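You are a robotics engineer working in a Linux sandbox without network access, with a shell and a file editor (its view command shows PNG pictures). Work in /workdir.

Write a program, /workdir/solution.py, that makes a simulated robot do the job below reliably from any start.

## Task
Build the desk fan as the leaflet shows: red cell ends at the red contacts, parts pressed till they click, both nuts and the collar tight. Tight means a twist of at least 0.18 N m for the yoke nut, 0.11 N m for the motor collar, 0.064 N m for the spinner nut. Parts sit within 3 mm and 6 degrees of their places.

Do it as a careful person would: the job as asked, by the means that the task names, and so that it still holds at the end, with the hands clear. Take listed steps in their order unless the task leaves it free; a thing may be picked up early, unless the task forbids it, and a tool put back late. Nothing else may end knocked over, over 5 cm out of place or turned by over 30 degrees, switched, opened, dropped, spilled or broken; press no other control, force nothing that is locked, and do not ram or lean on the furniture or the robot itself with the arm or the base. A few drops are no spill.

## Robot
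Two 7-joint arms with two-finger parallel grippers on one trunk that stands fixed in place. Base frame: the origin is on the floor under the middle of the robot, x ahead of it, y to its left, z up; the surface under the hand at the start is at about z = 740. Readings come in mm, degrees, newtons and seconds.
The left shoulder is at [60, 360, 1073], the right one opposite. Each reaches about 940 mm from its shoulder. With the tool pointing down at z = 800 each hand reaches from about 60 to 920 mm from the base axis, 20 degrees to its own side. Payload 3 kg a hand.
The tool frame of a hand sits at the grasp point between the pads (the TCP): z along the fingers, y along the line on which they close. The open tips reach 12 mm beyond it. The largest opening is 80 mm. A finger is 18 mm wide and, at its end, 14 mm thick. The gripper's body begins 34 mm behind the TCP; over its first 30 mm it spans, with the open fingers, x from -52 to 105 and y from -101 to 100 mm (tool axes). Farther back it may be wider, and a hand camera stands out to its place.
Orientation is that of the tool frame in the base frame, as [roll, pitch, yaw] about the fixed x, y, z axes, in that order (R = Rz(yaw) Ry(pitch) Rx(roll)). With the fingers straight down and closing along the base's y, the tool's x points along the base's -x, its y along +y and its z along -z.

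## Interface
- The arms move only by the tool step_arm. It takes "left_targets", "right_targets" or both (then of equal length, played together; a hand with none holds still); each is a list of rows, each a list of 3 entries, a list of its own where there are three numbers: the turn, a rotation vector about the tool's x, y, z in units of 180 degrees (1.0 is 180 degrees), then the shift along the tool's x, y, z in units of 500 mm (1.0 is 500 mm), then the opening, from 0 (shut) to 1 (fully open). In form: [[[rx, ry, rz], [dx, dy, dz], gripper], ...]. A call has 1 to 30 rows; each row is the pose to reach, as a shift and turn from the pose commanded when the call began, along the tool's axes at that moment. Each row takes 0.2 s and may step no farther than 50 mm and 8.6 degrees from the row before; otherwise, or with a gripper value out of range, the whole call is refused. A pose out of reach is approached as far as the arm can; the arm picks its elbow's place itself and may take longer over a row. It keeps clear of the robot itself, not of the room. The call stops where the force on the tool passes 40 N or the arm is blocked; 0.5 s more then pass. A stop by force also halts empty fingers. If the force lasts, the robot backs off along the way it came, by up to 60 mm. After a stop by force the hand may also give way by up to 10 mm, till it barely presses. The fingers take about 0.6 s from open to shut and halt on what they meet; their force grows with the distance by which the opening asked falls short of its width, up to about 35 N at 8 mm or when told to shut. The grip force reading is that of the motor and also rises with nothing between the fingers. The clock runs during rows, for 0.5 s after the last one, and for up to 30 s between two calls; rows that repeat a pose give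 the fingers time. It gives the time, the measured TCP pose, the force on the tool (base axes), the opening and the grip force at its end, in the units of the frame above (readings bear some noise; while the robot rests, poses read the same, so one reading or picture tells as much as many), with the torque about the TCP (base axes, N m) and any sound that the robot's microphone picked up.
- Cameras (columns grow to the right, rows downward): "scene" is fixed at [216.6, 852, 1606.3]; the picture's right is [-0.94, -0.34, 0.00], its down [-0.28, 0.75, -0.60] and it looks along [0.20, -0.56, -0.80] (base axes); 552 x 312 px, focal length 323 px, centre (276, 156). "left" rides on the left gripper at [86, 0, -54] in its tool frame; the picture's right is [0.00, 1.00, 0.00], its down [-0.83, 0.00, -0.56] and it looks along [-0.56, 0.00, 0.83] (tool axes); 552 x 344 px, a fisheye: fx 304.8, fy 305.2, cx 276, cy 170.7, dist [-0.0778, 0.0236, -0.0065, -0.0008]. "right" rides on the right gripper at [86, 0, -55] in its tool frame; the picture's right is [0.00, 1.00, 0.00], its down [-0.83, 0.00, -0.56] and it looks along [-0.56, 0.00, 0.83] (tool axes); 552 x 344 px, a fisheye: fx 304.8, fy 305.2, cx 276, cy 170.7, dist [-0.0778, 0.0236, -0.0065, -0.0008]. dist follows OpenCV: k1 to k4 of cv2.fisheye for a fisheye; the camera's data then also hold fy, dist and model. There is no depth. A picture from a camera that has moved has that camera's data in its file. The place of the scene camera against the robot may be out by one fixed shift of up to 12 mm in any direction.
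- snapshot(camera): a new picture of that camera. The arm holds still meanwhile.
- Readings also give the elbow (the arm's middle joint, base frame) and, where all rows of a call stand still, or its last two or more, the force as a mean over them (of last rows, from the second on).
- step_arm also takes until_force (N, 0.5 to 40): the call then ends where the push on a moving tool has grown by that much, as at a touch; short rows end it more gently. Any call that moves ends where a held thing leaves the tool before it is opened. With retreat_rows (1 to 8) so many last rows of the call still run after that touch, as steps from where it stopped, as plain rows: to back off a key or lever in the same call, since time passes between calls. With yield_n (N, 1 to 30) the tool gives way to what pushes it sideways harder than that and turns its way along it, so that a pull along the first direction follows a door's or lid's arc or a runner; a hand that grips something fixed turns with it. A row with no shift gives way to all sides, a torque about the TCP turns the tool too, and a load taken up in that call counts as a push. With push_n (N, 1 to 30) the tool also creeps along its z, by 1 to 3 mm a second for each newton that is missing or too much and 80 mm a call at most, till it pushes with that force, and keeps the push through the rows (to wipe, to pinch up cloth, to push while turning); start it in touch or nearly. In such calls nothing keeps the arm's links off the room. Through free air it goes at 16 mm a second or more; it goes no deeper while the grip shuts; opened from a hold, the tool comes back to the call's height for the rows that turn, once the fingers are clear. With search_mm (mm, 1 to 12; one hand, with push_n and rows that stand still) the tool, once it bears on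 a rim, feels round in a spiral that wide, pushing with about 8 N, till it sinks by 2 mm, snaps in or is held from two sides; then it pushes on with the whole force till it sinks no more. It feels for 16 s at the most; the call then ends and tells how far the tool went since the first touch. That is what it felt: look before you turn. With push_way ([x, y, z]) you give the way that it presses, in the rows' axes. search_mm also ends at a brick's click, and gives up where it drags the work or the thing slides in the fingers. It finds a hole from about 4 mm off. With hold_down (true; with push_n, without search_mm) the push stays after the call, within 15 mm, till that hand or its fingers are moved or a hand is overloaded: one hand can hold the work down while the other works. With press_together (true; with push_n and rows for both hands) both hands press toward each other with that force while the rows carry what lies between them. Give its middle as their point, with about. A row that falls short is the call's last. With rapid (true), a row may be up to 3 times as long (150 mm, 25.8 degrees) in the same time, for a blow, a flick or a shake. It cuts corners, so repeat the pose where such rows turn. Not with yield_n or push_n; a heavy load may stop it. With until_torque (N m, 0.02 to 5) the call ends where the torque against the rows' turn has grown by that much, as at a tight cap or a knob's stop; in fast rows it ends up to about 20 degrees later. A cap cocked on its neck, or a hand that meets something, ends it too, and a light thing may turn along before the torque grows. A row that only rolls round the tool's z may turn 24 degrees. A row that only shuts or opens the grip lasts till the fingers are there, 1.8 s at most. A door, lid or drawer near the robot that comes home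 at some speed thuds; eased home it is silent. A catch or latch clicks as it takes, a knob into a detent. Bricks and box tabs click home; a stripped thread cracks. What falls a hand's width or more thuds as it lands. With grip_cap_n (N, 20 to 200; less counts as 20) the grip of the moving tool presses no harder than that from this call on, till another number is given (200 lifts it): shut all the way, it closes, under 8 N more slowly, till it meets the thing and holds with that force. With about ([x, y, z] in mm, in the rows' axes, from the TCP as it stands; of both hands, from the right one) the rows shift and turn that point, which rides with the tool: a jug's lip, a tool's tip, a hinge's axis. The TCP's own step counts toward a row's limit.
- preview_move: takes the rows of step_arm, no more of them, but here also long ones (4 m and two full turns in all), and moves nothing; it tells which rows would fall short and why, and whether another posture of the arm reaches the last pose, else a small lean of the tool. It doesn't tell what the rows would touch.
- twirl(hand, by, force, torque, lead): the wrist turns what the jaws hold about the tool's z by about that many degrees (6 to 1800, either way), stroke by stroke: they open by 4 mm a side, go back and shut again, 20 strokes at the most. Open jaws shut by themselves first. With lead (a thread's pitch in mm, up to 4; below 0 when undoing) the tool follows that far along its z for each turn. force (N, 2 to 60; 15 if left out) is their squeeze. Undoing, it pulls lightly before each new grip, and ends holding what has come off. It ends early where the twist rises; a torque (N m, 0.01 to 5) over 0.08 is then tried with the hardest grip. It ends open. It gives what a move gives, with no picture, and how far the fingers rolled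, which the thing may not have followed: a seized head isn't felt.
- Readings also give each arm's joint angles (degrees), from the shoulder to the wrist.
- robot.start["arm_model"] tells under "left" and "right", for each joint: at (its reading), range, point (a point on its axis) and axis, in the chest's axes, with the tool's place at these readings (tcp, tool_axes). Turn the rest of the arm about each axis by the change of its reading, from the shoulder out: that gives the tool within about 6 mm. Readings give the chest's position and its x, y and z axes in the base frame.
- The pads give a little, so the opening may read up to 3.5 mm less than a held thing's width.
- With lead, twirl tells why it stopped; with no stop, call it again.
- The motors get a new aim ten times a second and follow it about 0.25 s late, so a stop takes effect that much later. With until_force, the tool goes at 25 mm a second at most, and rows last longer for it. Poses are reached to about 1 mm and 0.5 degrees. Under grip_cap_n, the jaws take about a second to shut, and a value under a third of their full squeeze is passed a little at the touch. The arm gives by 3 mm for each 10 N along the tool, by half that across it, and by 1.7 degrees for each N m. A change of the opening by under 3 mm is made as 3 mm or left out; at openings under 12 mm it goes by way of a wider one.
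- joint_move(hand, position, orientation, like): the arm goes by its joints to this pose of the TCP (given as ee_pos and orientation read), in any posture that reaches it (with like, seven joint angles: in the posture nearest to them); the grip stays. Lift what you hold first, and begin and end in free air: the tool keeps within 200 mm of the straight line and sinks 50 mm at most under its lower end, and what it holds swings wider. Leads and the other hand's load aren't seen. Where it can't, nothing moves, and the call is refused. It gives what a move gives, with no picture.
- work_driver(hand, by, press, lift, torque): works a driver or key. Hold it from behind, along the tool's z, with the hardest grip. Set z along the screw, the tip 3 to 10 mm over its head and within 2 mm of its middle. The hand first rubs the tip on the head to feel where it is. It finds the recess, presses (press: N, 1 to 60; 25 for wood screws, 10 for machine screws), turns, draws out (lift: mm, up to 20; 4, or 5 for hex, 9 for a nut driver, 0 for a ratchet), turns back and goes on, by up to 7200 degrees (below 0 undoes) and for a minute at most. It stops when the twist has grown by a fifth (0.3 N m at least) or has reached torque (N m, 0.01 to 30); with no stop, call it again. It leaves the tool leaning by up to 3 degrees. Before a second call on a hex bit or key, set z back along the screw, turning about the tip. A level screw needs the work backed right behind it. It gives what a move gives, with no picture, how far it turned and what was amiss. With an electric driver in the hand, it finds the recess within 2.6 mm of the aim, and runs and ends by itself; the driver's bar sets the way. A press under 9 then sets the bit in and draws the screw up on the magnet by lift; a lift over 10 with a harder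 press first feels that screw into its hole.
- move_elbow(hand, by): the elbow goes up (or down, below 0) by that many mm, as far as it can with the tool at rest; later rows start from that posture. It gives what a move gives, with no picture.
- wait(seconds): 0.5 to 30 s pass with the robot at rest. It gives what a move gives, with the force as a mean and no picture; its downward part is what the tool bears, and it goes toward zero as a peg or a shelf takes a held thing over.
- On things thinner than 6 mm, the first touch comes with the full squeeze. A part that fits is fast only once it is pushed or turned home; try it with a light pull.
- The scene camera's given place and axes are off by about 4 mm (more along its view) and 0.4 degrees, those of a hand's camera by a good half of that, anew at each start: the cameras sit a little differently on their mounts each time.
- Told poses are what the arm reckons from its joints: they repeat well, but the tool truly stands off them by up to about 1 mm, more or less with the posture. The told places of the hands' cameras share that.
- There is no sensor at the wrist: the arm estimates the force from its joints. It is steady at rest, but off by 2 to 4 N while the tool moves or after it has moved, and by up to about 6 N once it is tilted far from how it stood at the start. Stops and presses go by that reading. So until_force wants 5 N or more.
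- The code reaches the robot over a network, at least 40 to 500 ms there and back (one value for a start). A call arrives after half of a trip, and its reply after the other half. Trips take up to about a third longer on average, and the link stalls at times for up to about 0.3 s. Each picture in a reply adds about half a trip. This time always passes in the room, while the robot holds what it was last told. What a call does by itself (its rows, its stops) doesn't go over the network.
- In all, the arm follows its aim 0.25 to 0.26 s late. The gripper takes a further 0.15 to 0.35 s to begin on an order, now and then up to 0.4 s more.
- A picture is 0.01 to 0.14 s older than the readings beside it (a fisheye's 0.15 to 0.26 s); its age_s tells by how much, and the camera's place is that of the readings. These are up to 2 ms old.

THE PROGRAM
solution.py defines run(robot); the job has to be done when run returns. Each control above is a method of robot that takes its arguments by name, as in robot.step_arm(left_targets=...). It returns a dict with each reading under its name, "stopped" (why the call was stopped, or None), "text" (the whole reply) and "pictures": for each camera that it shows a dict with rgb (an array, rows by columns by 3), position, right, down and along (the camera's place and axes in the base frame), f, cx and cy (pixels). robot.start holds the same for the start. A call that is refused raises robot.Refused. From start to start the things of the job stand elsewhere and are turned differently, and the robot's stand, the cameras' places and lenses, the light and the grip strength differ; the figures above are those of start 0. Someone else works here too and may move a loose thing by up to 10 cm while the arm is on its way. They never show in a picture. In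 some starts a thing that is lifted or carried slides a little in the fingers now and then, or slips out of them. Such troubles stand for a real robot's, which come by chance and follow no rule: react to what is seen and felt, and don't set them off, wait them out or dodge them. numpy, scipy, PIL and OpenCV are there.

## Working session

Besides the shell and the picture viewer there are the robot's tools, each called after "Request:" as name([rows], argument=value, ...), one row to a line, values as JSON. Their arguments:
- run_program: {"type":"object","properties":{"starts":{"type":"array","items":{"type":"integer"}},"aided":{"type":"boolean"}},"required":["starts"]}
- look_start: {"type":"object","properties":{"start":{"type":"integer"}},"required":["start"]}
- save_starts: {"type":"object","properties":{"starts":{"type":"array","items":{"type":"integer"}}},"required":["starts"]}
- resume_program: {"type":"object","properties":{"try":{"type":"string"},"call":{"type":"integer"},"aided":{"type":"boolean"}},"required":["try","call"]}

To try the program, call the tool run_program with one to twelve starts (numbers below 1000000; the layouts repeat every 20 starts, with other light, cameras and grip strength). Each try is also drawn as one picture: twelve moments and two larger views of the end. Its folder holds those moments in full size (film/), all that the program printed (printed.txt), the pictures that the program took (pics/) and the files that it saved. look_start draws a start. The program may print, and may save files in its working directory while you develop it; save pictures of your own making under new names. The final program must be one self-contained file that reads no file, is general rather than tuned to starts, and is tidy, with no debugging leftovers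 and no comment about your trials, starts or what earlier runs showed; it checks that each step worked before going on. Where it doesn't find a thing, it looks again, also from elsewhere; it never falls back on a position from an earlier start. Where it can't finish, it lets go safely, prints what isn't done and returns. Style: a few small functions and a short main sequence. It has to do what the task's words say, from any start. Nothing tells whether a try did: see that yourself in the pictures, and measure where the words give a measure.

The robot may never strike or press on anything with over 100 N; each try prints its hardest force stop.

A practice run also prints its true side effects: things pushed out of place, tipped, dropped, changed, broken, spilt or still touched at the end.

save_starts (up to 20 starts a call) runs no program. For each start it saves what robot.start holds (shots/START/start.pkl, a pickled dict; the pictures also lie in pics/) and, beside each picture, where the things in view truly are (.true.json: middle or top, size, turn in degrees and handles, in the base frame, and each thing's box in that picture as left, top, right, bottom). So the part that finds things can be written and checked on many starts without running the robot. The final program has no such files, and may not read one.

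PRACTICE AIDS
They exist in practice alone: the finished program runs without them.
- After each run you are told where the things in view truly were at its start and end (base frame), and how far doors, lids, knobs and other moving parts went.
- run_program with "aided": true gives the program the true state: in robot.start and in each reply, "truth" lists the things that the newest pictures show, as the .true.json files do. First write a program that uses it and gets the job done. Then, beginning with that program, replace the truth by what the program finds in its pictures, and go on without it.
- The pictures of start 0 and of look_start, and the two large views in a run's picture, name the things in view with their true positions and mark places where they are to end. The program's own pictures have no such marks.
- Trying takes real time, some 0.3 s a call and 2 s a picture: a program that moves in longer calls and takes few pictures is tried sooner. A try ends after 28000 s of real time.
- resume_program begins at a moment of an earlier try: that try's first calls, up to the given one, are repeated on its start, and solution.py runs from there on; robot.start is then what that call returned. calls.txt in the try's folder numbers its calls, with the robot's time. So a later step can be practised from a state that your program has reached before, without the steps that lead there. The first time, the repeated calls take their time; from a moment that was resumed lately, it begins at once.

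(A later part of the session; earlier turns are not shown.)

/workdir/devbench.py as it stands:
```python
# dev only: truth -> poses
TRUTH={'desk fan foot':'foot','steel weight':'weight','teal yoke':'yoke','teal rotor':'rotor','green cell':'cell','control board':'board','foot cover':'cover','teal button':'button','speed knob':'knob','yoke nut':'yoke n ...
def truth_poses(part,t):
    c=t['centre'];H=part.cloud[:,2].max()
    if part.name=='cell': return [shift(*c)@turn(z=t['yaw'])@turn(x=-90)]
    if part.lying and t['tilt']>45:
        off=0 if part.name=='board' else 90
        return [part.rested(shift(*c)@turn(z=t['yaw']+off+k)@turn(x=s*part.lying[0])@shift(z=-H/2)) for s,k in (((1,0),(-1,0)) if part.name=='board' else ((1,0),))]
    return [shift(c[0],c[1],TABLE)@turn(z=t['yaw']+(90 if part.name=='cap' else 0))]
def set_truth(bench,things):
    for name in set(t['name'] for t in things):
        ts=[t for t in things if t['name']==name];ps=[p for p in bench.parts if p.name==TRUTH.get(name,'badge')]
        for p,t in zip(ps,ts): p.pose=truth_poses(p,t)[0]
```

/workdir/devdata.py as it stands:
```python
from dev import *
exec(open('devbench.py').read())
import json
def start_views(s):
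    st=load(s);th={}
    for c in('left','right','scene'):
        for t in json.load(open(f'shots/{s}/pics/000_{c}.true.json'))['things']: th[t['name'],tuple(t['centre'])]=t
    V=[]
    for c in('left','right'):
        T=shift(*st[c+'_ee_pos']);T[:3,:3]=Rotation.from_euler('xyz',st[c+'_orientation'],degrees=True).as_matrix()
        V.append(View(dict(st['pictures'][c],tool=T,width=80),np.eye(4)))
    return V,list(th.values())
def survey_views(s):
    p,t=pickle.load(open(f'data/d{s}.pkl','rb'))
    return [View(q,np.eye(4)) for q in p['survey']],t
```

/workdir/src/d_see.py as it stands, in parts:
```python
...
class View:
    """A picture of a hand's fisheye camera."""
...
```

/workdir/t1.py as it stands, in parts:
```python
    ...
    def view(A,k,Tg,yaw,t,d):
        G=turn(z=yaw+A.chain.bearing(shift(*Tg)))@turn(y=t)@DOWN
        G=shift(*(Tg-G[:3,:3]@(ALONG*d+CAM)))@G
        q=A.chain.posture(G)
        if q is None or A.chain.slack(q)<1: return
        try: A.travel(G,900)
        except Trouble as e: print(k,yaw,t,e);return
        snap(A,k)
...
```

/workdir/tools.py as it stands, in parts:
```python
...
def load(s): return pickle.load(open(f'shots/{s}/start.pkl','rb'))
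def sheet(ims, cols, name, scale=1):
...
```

Request:
run_program(starts=[20,22,24,25,28,29,31,33,36,38], aided=true)

```text
start 20: the program ran to its end; ended at 36 s after 26 calls; force stops 0; side effects: none; picture: runs/014_start20/film.png
truly, at the start (base frame, mm): desk fan foot middle [671.0, 236.0, 769.0], turned -29.0 degrees; steel weight middle [466.0, 548.0, 750.0], turned -88.0 degrees; teal yoke middle [490.0, 665.0, 789.0], turned -174.0 degrees; teal rotor middle [456.0, 71.0, 752.0], turned -137.0 degrees; green cell middle [488.0, 293.0, 754.0], turned -99.0 degrees; green cell middle [481.0, 249.0, 754.0], turned -99.0 degrees; control board middle [369.0, 415.0, 746.0], turned -86.0 degrees; foot cover middle [473.0, 422.0, 755.0], turned -87.0 degrees; teal button middle [545.0, 264.0, 745.0], turned -16.0 degrees; speed knob middle [482.0, -157.0, 746.0], turned -42.0 degrees; yoke nut middle [465.0, -60.0, 749.0], turned -65.0 degrees; fan drum middle [644.0, 464.0, 774.0], turned -86.0 degrees; pivot cap middle [425.0, -170.0, 747.0], turned -72.0 degrees; pivot cap middle [853.0, -89.0, 747.0], turned 9.0 degrees; fan motor middle [540.0, -201.0, 756.0], turned 69.0 degrees; motor collar middle [686.0, -213.0, 750.0], turned 22.0 degrees
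truly, at the end (base frame, mm): desk fan foot middle [671.0, 236.0, 769.0], turned -29.0 degrees; steel weight middle [466.0, 548.0, 750.0], turned -88.0 degrees; teal yoke middle [490.0, 665.0, 789.0], turned -174.0 degrees; teal rotor middle [456.0, 71.0, 752.0], turned -137.0 degrees; green cell middle [488.0, 293.0, 754.0], turned -99.0 degrees; green cell middle [481.0, 249.0, 754.0], turned -99.0 degrees; control board middle [369.0, 415.0, 746.0], turned -86.0 degrees; foot cover middle [473.0, 422.0, 755.0], turned -87.0 degrees; teal button middle [545.0, 264.0, 745.0], turned -16.0 degrees; speed knob middle [482.0, -157.0, 746.0], turned -42.0 degrees; yoke nut middle [465.0, -60.0, 749.0], turned -65.0 degrees; fan drum middle [644.0, 464.0, 774.0], turned -86.0 degrees; pivot cap middle [425.0, -170.0, 747.0], turned -72.0 degrees; pivot cap middle [853.0, -89.0, 747.0], turned 9.0 degrees; fan motor middle [540.0, -201.0, 756.0], turned 69.0 degrees; motor collar middle [686.0, -213.0, 750.0], turned 22.0 degrees

start 22: the program ran to its end; ended at 37 s after 26 calls; force stops 0; side effects: none; picture: runs/014_start22/film.png
truly, at the start (base frame, mm): desk fan foot middle [665.0, 184.0, 769.0], turned -93.0 degrees; steel weight middle [479.0, 553.0, 750.0], turned -89.0 degrees; teal yoke middle [697.0, 544.0, 789.0], turned 170.0 degrees; teal rotor middle [515.0, -3.0, 752.0], turned -93.0 degrees; green cell middle [455.0, 251.0, 754.0], turned -72.0 degrees; green cell middle [469.0, 209.0, 754.0], turned -72.0 degrees; control board middle [495.0, 130.0, 746.0], turned -21.0 degrees; foot cover middle [506.0, 387.0, 755.0], turned -95.0 degrees; teal button middle [792.0, 151.0, 745.0], turned -25.0 degrees; speed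 knob middle [473.0, -98.0, 746.0], turned 104.0 degrees; yoke nut middle [554.0, -121.0, 749.0], turned -19.0 degrees; fan drum middle [691.0, 386.0, 774.0], turned -90.0 degrees; pivot cap middle [618.0, -267.0, 747.0], turned -110.0 degrees; pivot cap middle [756.0, -151.0, 747.0], turned -165.0 degrees; fan motor middle [464.0, -230.0, 756.0], turned -30.0 degrees; motor collar middle [661.0, -170.0, 750.0], turned 53.0 degrees
truly, at the end (base frame, mm): desk fan foot middle [665.0, 184.0, 769.0], turned -93.0 degrees; steel weight middle [479.0, 553.0, 750.0], turned -89.0 degrees; teal yoke middle [697.0, 544.0, 789.0], turned 170.0 degrees; teal rotor middle [515.0, -3.0, 752.0], turned -93.0 degrees; green cell middle [455.0, 251.0, 754.0], turned -72.0 degrees; green cell middle [469.0, 209.0, 754.0], turned -72.0 degrees; control board middle [495.0, 130.0, 746.0], turned -21.0 degrees; foot cover middle [506.0, 387.0, 755.0], turned -95.0 degrees; teal button middle [792.0, 151.0, 745.0], turned -25.0 degrees; speed knob middle [473.0, -98.0, 746.0], turned 104.0 degrees; yoke nut middle [554.0, -121.0, 749.0], turned -19.0 degrees; fan drum middle [691.0, 386.0, 774.0], turned -90.0 degrees; pivot cap middle [618.0, -267.0, 747.0], turned -110.0 degrees; pivot cap middle [756.0, -151.0, 747.0], turned -165.0 degrees; fan motor middle [464.0, -230.0, 756.0], turned -30.0 degrees; motor collar middle [661.0, -170.0, 750.0], turned 53.0 degrees

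start 24: the program ran to its end; ended at 43 s after 26 calls; force stops 0; side effects: none; picture: runs/014_start24/film.png
truly, at the start (base frame, mm): desk fan foot middle [467.0, 167.0, 769.0], turned -106.0 degrees; steel weight middle [284.0, 614.0, 750.0], turned -20.0 degrees; teal yoke middle [526.0, 613.0, 789.0], turned 117.0 degrees; teal rotor middle [277.0, 32.0, 752.0], turned -90.0 degrees; green cell middle [306.0, 263.0, 754.0], turned -104.0 degrees; green cell middle [296.0, 220.0, 754.0], turned -104.0 degrees; control board middle [224.0, 164.0, 746.0], turned 92.0 degrees; foot cover middle [339.0, 454.0, 755.0], turned -10.0 degrees; teal button middle [360.0, 201.0, 745.0], turned 84.0 degrees; speed knob middle [298.0, -205.0, 746.0], turned 62.0 degrees; yoke nut middle [347.0, -129.0, 749.0], turned 47.0 degrees; fan drum middle [527.0, 376.0, 774.0], turned -173.0 degrees; pivot cap middle [247.0, -230.0, 747.0], turned 156.0 degrees; pivot cap middle [351.0, -279.0, 747.0], turned -155.0 degrees; fan motor middle [628.0, -290.0, 756.0], turned -86.0 degrees; motor collar middle [456.0, -144.0, 750.0], turned -65.0 degrees
truly, at the end (base frame, mm): desk fan foot middle [467.0, 167.0, 769.0], turned -106.0 degrees; steel weight middle [284.0, 614.0, 750.0], turned -20.0 degrees; teal yoke middle [526.0, 613.0, 789.0], turned 117.0 degrees; teal rotor middle [277.0, 32.0, 752.0], turned -90.0 degrees; green cell middle [306.0, 263.0, 754.0], turned -104.0 degrees; green cell middle [296.0, 220.0, 754.0], turned -104.0 degrees; control board middle [224.0, 164.0, 746.0], turned 92.0 degrees; foot cover middle [339.0, 454.0, 755.0], turned -10.0 degrees; teal button middle [360.0, 201.0, 745.0], turned 84.0 degrees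; speed knob middle [298.0, -205.0, 746.0], turned 62.0 degrees; yoke nut middle [347.0, -129.0, 749.0], turned 47.0 degrees; fan drum middle [527.0, 376.0, 774.0], turned -173.0 degrees; pivot cap middle [247.0, -230.0, 747.0], turned 156.0 degrees; pivot cap middle [351.0, -279.0, 747.0], turned -155.0 degrees; fan motor middle [628.0, -290.0, 756.0], turned -86.0 degrees; motor collar middle [456.0, -144.0, 750.0], turned -65.0 degrees

start 25: the program ran to its end; ended at 39 s after 26 calls; force stops 0; side effects: none; picture: runs/014_start25/film.png
truly, at the start (base frame, mm): desk fan foot middle [624.0, 113.0, 769.0], turned -109.0 degrees; steel weight middle [419.0, 497.0, 750.0], turned -123.0 degrees; teal yoke middle [562.0, 504.0, 789.0], turned 49.0 degrees; teal rotor middle [494.0, -66.0, 752.0], turned -92.0 degrees; green cell middle [428.0, 212.0, 754.0], turned -107.0 degrees; green cell middle [415.0, 170.0, 754.0], turned -107.0 degrees; control board middle [492.0, 107.0, 746.0], turned -174.0 degrees; foot cover middle [470.0, 335.0, 755.0], turned -90.0 degrees; teal button middle [382.0, 49.0, 745.0], turned 148.0 degrees; speed knob middle [458.0, 35.0, 746.0], turned -92.0 degrees; yoke nut middle [511.0, -230.0, 749.0], turned 92.0 degrees; fan drum middle [635.0, 307.0, 774.0], turned -91.0 degrees; pivot cap middle [681.0, -259.0, 747.0], turned 138.0 degrees; pivot cap middle [594.0, -255.0, 747.0], turned -142.0 degrees; fan motor middle [659.0, -340.0, 756.0], turned -96.0 degrees; motor collar middle [591.0, -186.0, 750.0], turned -100.0 degrees
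truly, at the end (base frame, mm): desk fan foot middle [624.0, 113.0, 769.0], turned -109.0 degrees; steel weight middle [419.0, 497.0, 750.0], turned -123.0 degrees; teal yoke middle [562.0, 504.0, 789.0], turned 49.0 degrees; teal rotor middle [494.0, -66.0, 752.0], turned -92.0 degrees; green cell middle [428.0, 212.0, 754.0], turned -107.0 degrees; green cell middle [415.0, 170.0, 754.0], turned -107.0 degrees; control board middle [492.0, 107.0, 746.0], turned -174.0 degrees; foot cover middle [470.0, 335.0, 755.0], turned -90.0 degrees; teal button middle [382.0, 49.0, 745.0], turned 148.0 degrees; speed knob middle [458.0, 35.0, 746.0], turned -92.0 degrees; yoke nut middle [511.0, -230.0, 749.0], turned 92.0 degrees; fan drum middle [635.0, 307.0, 774.0], turned -91.0 degrees; pivot cap middle [681.0, -259.0, 747.0], turned 138.0 degrees; pivot cap middle [594.0, -255.0, 747.0], turned -142.0 degrees; fan motor middle [659.0, -340.0, 756.0], turned -96.0 degrees; motor collar middle [591.0, -186.0, 750.0], turned -100.0 degrees

start 28: the program ran to its end; ended at 44 s after 26 calls; force stops 0; side effects: none; picture: runs/014_start28/film.png
truly, at the start (base frame, mm): desk fan foot middle [661.0, 114.0, 769.0], turned -64.0 degrees; steel weight middle [483.0, 550.0, 750.0], turned -30.0 degrees; teal yoke middle [759.0, 567.0, 789.0], turned -46.0 degrees; teal rotor middle [443.0, -56.0, 752.0], turned -100.0 degrees; green cell middle [481.0, 211.0, 754.0], turned -97.0 degrees; green cell middle [475.0, 168.0, 754.0], turned -97.0 degrees; control board middle [395.0, 63.0, 746.0], turned -45.0 degrees; foot cover middle [469.0, 362.0, 755.0], turned -93.0 degrees; teal button middle [548.0, -101.0, 745.0], turned 72.0 degrees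; speed knob middle [541.0, 75.0, 746.0], turned 108.0 degrees; yoke nut middle [555.0, -203.0, 749.0], turned -177.0 degrees; fan drum middle [668.0, 362.0, 774.0], turned -88.0 degrees; pivot cap middle [630.0, -312.0, 747.0], turned 84.0 degrees; pivot cap middle [504.0, -297.0, 747.0], turned 103.0 degrees; fan motor middle [831.0, -173.0, 756.0], turned -125.0 degrees; motor collar middle [666.0, -240.0, 750.0], turned 98.0 degrees
truly, at the end (base frame, mm): desk fan foot middle [661.0, 114.0, 769.0], turned -64.0 degrees; steel weight middle [483.0, 550.0, 750.0], turned -30.0 degrees; teal yoke middle [759.0, 567.0, 789.0], turned -46.0 degrees; teal rotor middle [443.0, -56.0, 752.0], turned -100.0 degrees; green cell middle [481.0, 211.0, 754.0], turned -97.0 degrees; green cell middle [475.0, 168.0, 754.0], turned -97.0 degrees; control board middle [395.0, 63.0, 746.0], turned -45.0 degrees; foot cover middle [469.0, 362.0, 755.0], turned -93.0 degrees; teal button middle [548.0, -101.0, 745.0], turned 72.0 degrees; speed knob middle [541.0, 75.0, 746.0], turned 108.0 degrees; yoke nut middle [555.0, -203.0, 749.0], turned -177.0 degrees; fan drum middle [668.0, 362.0, 774.0], turned -88.0 degrees; pivot cap middle [630.0, -312.0, 747.0], turned 84.0 degrees; pivot cap middle [504.0, -297.0, 747.0], turned 103.0 degrees; fan motor middle [831.0, -173.0, 756.0], turned -125.0 degrees; motor collar middle [666.0, -240.0, 750.0], turned 98.0 degrees

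start 29: the program ran to its end; ended at 40 s after 26 calls; force stops 0; side effects: none; picture: runs/014_start29/film.png
truly, at the start (base frame, mm): desk fan foot middle [517.0, 248.0, 769.0], turned 174.0 degrees; steel weight middle [355.0, 576.0, 750.0], turned -66.0 degrees; teal yoke middle [419.0, 659.0, 789.0], turned 177.0 degrees; teal rotor middle [386.0, 34.0, 752.0], turned -90.0 degrees; green cell middle [344.0, 326.0, 754.0], turned -91.0 degrees; green cell middle [343.0, 282.0, 754.0], turned -91.0 degrees; control board middle [310.0, 194.0, 746.0], turned 32.0 degrees; foot cover middle [377.0, 448.0, 755.0], turned -101.0 degrees; teal button middle [431.0, 138.0, 745.0], turned 74.0 degrees; speed knob middle [364.0, -174.0, 746.0], turned -61.0 degrees; yoke nut middle [398.0, -109.0, 749.0], turned -88.0 degrees; fan drum middle [569.0, 441.0, 774.0], turned -89.0 degrees; pivot cap middle [663.0, -26.0, 747.0], turned 158.0 degrees; pivot cap middle [380.0, 200.0, 747.0], turned 7.0 degrees; fan motor middle [549.0, -206.0, 756.0], turned 62.0 degrees; motor collar middle [597.0, -100.0, 750.0], turned -124.0 degrees
truly, at the end (base frame, mm): desk fan foot middle [517.0, 248.0, 769.0], turned 174.0 degrees; steel weight middle [355.0, 576.0, 750.0], turned -66.0 degrees; teal yoke middle [419.0, 659.0, 789.0], turned 177.0 degrees; teal rotor middle [386.0, 34.0, 752.0], turned -90.0 degrees; green cell middle [344.0, 326.0, 754.0], turned -91.0 degrees; green cell middle [343.0, 282.0, 754.0], turned -91.0 degrees; control board middle [310.0, 194.0, 746.0], turned 32.0 degrees; foot cover middle [377.0, 448.0, 755.0], turned -101.0 degrees; teal button middle [431.0, 138.0, 745.0], turned 74.0 degrees; speed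 knob middle [364.0, -174.0, 746.0], turned -61.0 degrees; yoke nut middle [398.0, -109.0, 749.0], turned -88.0 degrees; fan drum middle [569.0, 441.0, 774.0], turned -89.0 degrees; pivot cap middle [663.0, -26.0, 747.0], turned 158.0 degrees; pivot cap middle [380.0, 200.0, 747.0], turned 7.0 degrees; fan motor middle [549.0, -206.0, 756.0], turned 62.0 degrees; motor collar middle [597.0, -100.0, 750.0], turned -124.0 degrees

start 31: the program ran to its end; ended at 40 s after 26 calls; force stops 0; side effects: none; picture: runs/014_start31/film.png
truly, at the start (base frame, mm): desk fan foot middle [416.0, 151.0, 769.0], turned -77.0 degrees; steel weight middle [529.0, 469.0, 750.0], turned 80.0 degrees; teal yoke middle [372.0, 568.0, 789.0], turned 47.0 degrees; teal rotor middle [334.0, -28.0, 752.0], turned -94.0 degrees; green cell middle [251.0, 169.0, 754.0], turned -93.0 degrees; green cell middle [249.0, 125.0, 754.0], turned -93.0 degrees; control board middle [237.0, 29.0, 746.0], turned 74.0 degrees; foot cover middle [309.0, 366.0, 755.0], turned -10.0 degrees; teal button middle [529.0, 105.0, 745.0], turned 78.0 degrees; speed knob middle [346.0, -251.0, 746.0], turned -38.0 degrees; yoke nut middle [359.0, -192.0, 749.0], turned 151.0 degrees; fan drum middle [494.0, 338.0, 774.0], turned -93.0 degrees; pivot cap middle [236.0, -53.0, 747.0], turned 43.0 degrees; pivot cap middle [500.0, -365.0, 747.0], turned 177.0 degrees; fan motor middle [261.0, -342.0, 756.0], turned -153.0 degrees; motor collar middle [503.0, -202.0, 750.0], turned -93.0 degrees
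truly, at the end (base frame, mm): desk fan foot middle [416.0, 151.0, 769.0], turned -77.0 degrees; steel weight middle [529.0, 469.0, 750.0], turned 80.0 degrees; teal yoke middle [372.0, 568.0, 789.0], turned 47.0 degrees; teal rotor middle [334.0, -28.0, 752.0], turned -94.0 degrees; green cell middle [251.0, 169.0, 754.0], turned -93.0 degrees; green cell middle [249.0, 125.0, 754.0], turned -93.0 degrees; control board middle [237.0, 29.0, 746.0], turned 74.0 degrees; foot cover middle [309.0, 366.0, 755.0], turned -10.0 degrees; teal button middle [529.0, 105.0, 745.0], turned 78.0 degrees; speed knob middle [346.0, -251.0, 746.0], turned -38.0 degrees; yoke nut middle [359.0, -192.0, 749.0], turned 151.0 degrees; fan drum middle [494.0, 338.0, 774.0], turned -93.0 degrees; pivot cap middle [236.0, -53.0, 747.0], turned 43.0 degrees; pivot cap middle [500.0, -365.0, 747.0], turned 177.0 degrees; fan motor middle [261.0, -342.0, 756.0], turned -153.0 degrees; motor collar middle [503.0, -202.0, 750.0], turned -93.0 degrees

start 33: the program ran to its end; ended at 48 s after 26 calls; force stops 0; side effects: none; picture: runs/014_start33/film.png
truly, at the start (base frame, mm): desk fan foot middle [594.0, 274.0, 769.0], turned -99.0 degrees; steel weight middle [577.0, 727.0, 750.0], turned 133.0 degrees; teal yoke middle [558.0, 639.0, 789.0], turned 9.0 degrees; teal rotor middle [428.0, 85.0, 752.0], turned -90.0 degrees; green cell middle [359.0, 294.0, 754.0], turned -95.0 degrees; green cell middle [355.0, 251.0, 754.0], turned -95.0 degrees; control board middle [335.0, 152.0, 746.0], turned -76.0 degrees; foot cover middle [390.0, 507.0, 755.0], turned -94.0 degrees; teal button middle [485.0, 244.0, 745.0], turned -95.0 degrees; speed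 knob middle [397.0, -95.0, 746.0], turned 14.0 degrees; yoke nut middle [478.0, -89.0, 749.0], turned -147.0 degrees; fan drum middle [590.0, 479.0, 774.0], turned -98.0 degrees; pivot cap middle [421.0, -23.0, 747.0], turned 94.0 degrees; pivot cap middle [406.0, -188.0, 747.0], turned 86.0 degrees; fan motor middle [675.0, -86.0, 756.0], turned 21.0 degrees; motor collar middle [562.0, -109.0, 750.0], turned 87.0 degrees
truly, at the end (base frame, mm): desk fan foot middle [594.0, 274.0, 769.0], turned -99.0 degrees; steel weight middle [577.0, 727.0, 750.0], turned 133.0 degrees; teal yoke middle [558.0, 639.0, 789.0], turned 9.0 degrees; teal rotor middle [428.0, 85.0, 752.0], turned -90.0 degrees; green cell middle [359.0, 294.0, 754.0], turned -95.0 degrees; green cell middle [355.0, 251.0, 754.0], turned -95.0 degrees; control board middle [335.0, 152.0, 746.0], turned -76.0 degrees; foot cover middle [390.0, 507.0, 755.0], turned -94.0 degrees; teal button middle [485.0, 244.0, 745.0], turned -95.0 degrees; speed knob middle [397.0, -95.0, 746.0], turned 14.0 degrees; yoke nut middle [478.0, -89.0, 749.0], turned -147.0 degrees; fan drum middle [590.0, 479.0, 774.0], turned -98.0 degrees; pivot cap middle [421.0, -23.0, 747.0], turned 94.0 degrees; pivot cap middle [406.0, -188.0, 747.0], turned 86.0 degrees; fan motor middle [675.0, -86.0, 756.0], turned 21.0 degrees; motor collar middle [562.0, -109.0, 750.0], turned 87.0 degrees

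start 36: the program ran to its end; ended at 43 s after 26 calls; force stops 0; side effects: none; picture: runs/014_start36/film.png
truly, at the start (base frame, mm): desk fan foot middle [447.0, 128.0, 769.0], turned -172.0 degrees; steel weight middle [468.0, 480.0, 750.0], turned 107.0 degrees; teal yoke middle [452.0, 564.0, 789.0], turned 6.0 degrees; teal rotor middle [352.0, -69.0, 752.0], turned -173.0 degrees; green cell middle [315.0, 171.0, 754.0], turned -86.0 degrees; green cell middle [318.0, 127.0, 754.0], turned -86.0 degrees; control board middle [255.0, 144.0, 753.0], turned -96.0 degrees; foot cover middle [341.0, 387.0, 755.0], turned -81.0 degrees; teal button middle [276.0, 272.0, 745.0], turned -85.0 degrees; speed knob middle [245.0, -139.0, 746.0], turned 38.0 degrees; yoke nut middle [375.0, -204.0, 749.0], turned -37.0 degrees; fan drum middle [530.0, 329.0, 774.0], turned -87.0 degrees; pivot cap middle [315.0, -248.0, 747.0], turned 15.0 degrees; pivot cap middle [247.0, -76.0, 747.0], turned -96.0 degrees; fan motor middle [640.0, -199.0, 756.0], turned -155.0 degrees; motor collar middle [466.0, -222.0, 750.0], turned -90.0 degrees
truly, at the end (base frame, mm): desk fan foot middle [447.0, 128.0, 769.0], turned -172.0 degrees; steel weight middle [468.0, 480.0, 750.0], turned 107.0 degrees; teal yoke middle [452.0, 564.0, 789.0], turned 6.0 degrees; teal rotor middle [352.0, -69.0, 752.0], turned -173.0 degrees; green cell middle [315.0, 171.0, 754.0], turned -86.0 degrees; green cell middle [318.0, 127.0, 754.0], turned -86.0 degrees; control board middle [255.0, 144.0, 753.0], turned -96.0 degrees; foot cover middle [341.0, 387.0, 755.0], turned -81.0 degrees; teal button middle [276.0, 272.0, 745.0], turned -85.0 degrees;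 speed knob middle [245.0, -139.0, 746.0], turned 38.0 degrees; yoke nut middle [375.0, -204.0, 749.0], turned -37.0 degrees; fan drum middle [530.0, 329.0, 774.0], turned -87.0 degrees; pivot cap middle [315.0, -248.0, 747.0], turned 15.0 degrees; pivot cap middle [247.0, -76.0, 747.0], turned -96.0 degrees; fan motor middle [640.0, -199.0, 756.0], turned -155.0 degrees; motor collar middle [466.0, -222.0, 750.0], turned -90.0 degrees

start 38: the program ran to its end; ended at 41 s after 26 calls; force stops 0; side effects: none; picture: runs/014_start38/film.png
truly, at the start (base frame, mm): desk fan foot middle [489.0, 176.0, 769.0], turned -43.0 degrees; steel weight middle [344.0, 621.0, 750.0], turned -175.0 degrees; teal yoke middle [563.0, 622.0, 789.0], turned 146.0 degrees; teal rotor middle [335.0, -27.0, 752.0], turned -87.0 degrees; green cell middle [291.0, 243.0, 754.0], turned -116.0 degrees; green cell middle [272.0, 204.0, 754.0], turned -116.0 degrees; control board middle [294.0, 124.0, 746.0], turned -142.0 degrees; foot cover middle [330.0, 403.0, 755.0], turned -88.0 degrees; teal button middle [350.0, 208.0, 745.0], turned -101.0 degrees; speed knob middle [356.0, -248.0, 746.0], turned -131.0 degrees; yoke nut middle [357.0, -143.0, 749.0], turned -83.0 degrees; fan drum middle [493.0, 404.0, 774.0], turned -85.0 degrees; pivot cap middle [283.0, -137.0, 747.0], turned -35.0 degrees; pivot cap middle [227.0, -19.0, 747.0], turned -23.0 degrees; fan motor middle [680.0, -193.0, 756.0], turned 69.0 degrees; motor collar middle [556.0, -203.0, 750.0], turned 22.0 degrees
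truly, at the end (base frame, mm): desk fan foot middle [489.0, 176.0, 769.0], turned -43.0 degrees; steel weight middle [344.0, 621.0, 750.0], turned -175.0 degrees; teal yoke middle [563.0, 622.0, 789.0], turned 146.0 degrees; teal rotor middle [335.0, -27.0, 752.0], turned -87.0 degrees; green cell middle [291.0, 243.0, 754.0], turned -116.0 degrees; green cell middle [272.0, 204.0, 754.0], turned -116.0 degrees; control board middle [294.0, 124.0, 746.0], turned -142.0 degrees; foot cover middle [330.0, 403.0, 755.0], turned -88.0 degrees; teal button middle [350.0, 208.0, 745.0], turned -101.0 degrees; speed knob middle [356.0, -248.0, 746.0], turned -131.0 degrees; yoke nut middle [357.0, -143.0, 749.0], turned -83.0 degrees; fan drum middle [493.0, 404.0, 774.0], turned -85.0 degrees; pivot cap middle [283.0, -137.0, 747.0], turned -35.0 degrees; pivot cap middle [227.0, -19.0, 747.0], turned -23.0 degrees; fan motor middle [680.0, -193.0, 756.0], turned 69.0 degrees; motor collar middle [556.0, -203.0, 750.0], turned 22.0 degrees
```

```bash
cd /workdir; cat >> devdata.py <<'E'
def run_views(run,ns=None):
    META,FITS=pickle.load(open(run+'/meta.pkl','rb'))
    return [View(dict(m,rgb=cv2.imread(f'{run}/p{n:04d}.png')[:,:,::-1]),m['mount']) for n,m in META.items() if ns is None or n in ns]
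def survey2(s):
    run=f'runs/014_start{s}';return run_views(run),pickle.load(open(run+'/truth.pkl','rb'))
S2=[20,22,24,25,28,29,31,33,36,38]
E
cat > /tmp/s.py <<'E'
import sys;sys.path.insert(0,'/workdir')
from devdata import *
ims=[]
for s in S2:
    V,T=survey2(s);print(s,len(V),len(T),[t['name'] for t in T][16:])
    ims.append(V[7].rgb.astype(np.uint8))
ims+= [survey2(22)[0][k].rgb.astype(np.uint8) for k in (2,3)]
sheet(ims,3,'v/a.png')
E
python3 /tmp/s.py; cat runs/014_start20/log.txt
```

```text
20 12 17 ['spinner nut']
22 12 18 ['fan guard', 'spinner nut']
24 12 16 []
25 12 16 []
28 12 16 []
29 12 16 []
31 12 16 []
33 12 16 []
36 12 16 []
38 12 16 []
end call 26 t 36.00
```

View /workdir/v/a.png

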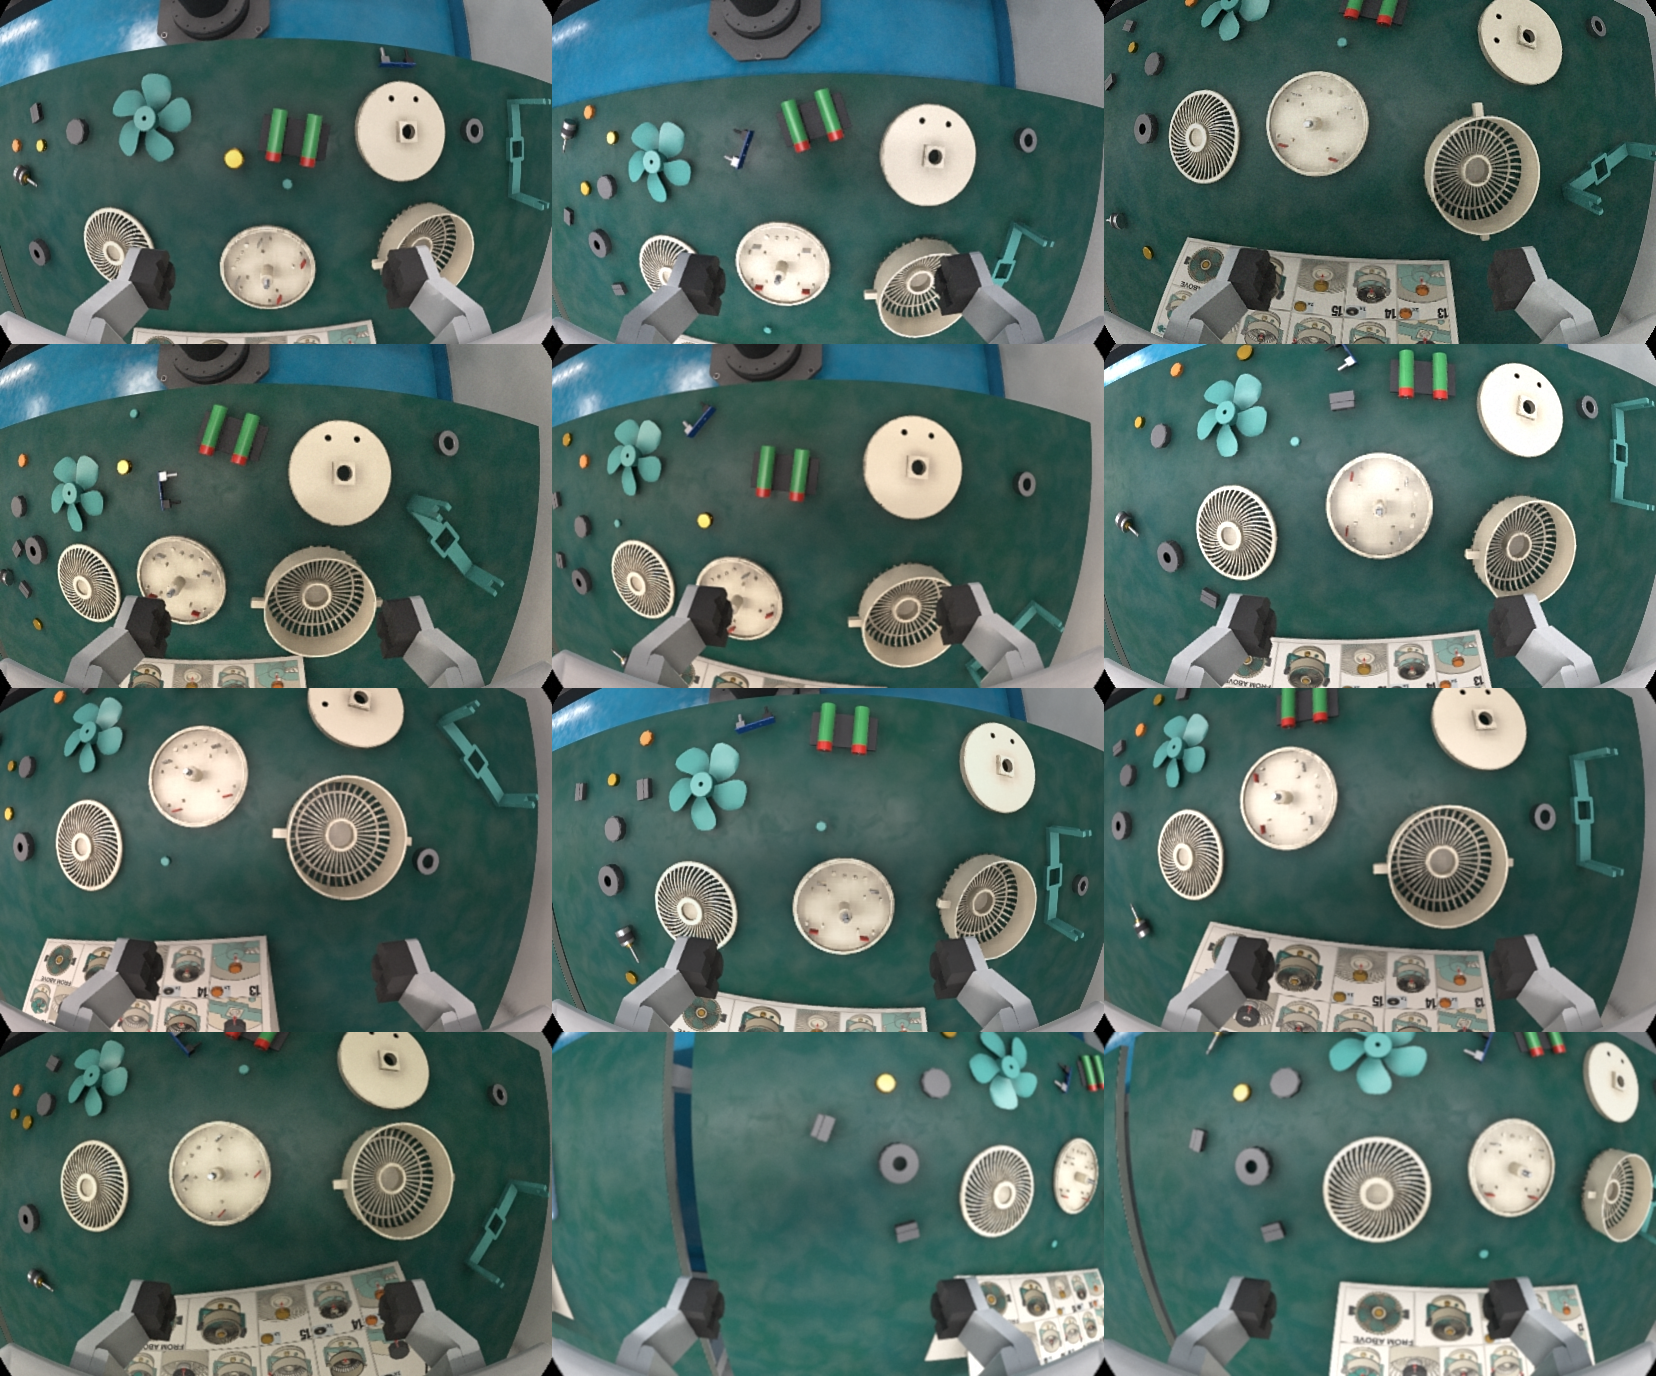

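```bash
cd /workdir; cat > det0.py <<'E'
from devdata import *
import time
def tones(view):
    rgb=view.smooth+4
    green=(rgb[...,1]>1.25*rgb[...,0])&(rgb[...,1]>rgb[...,2])
    mat=np.median(rgb[green],axis=0)
    return mat
def strange(view):
    c=view.smooth
    mat=tones(view)-4;d0=mat[1]-mat[0]
    a=(c[...,1]-c[...,0])/d0;b=(c[...,2]-c[...,1]-(mat[2]-mat[1]))/d0
    like=((np.abs(a-1)<.45)&(np.abs(b)<.3)).astype(np.float32)
    loc=cv2.blur(like*a,(61,61))+.05;loc/=cv2.blur(like,(61,61))+.05
    return a/loc,b,c[...,1]/mat[1]
if __name__=='__main__':
    ims=[]
    for s,k in ((20,7),(24,10),(22,2),(33,4)):
        v=survey2(s)[0][k];a,b,g=strange(v);print(tones(v))
        ims+=[v.rgb.astype(np.uint8),cv2.applyColorMap((a*110).clip(0,255).astype(np.uint8),cv2.COLORMAP_JET)[:,:,::-1],cv2.applyColorMap((128+b*200).clip(0,255).astype(np.uint8),cv2.COLORMAP_JET)[:,:,::-1]]
    sheet(ims,3,'v/a.png')
E
python3 det0.py
```

```text
[51.91 82.95 76.66]
[39.5  71.09 64.41]
[ 64.96 109.44 102.34]
[ 66.8  103.04  93.22]
```

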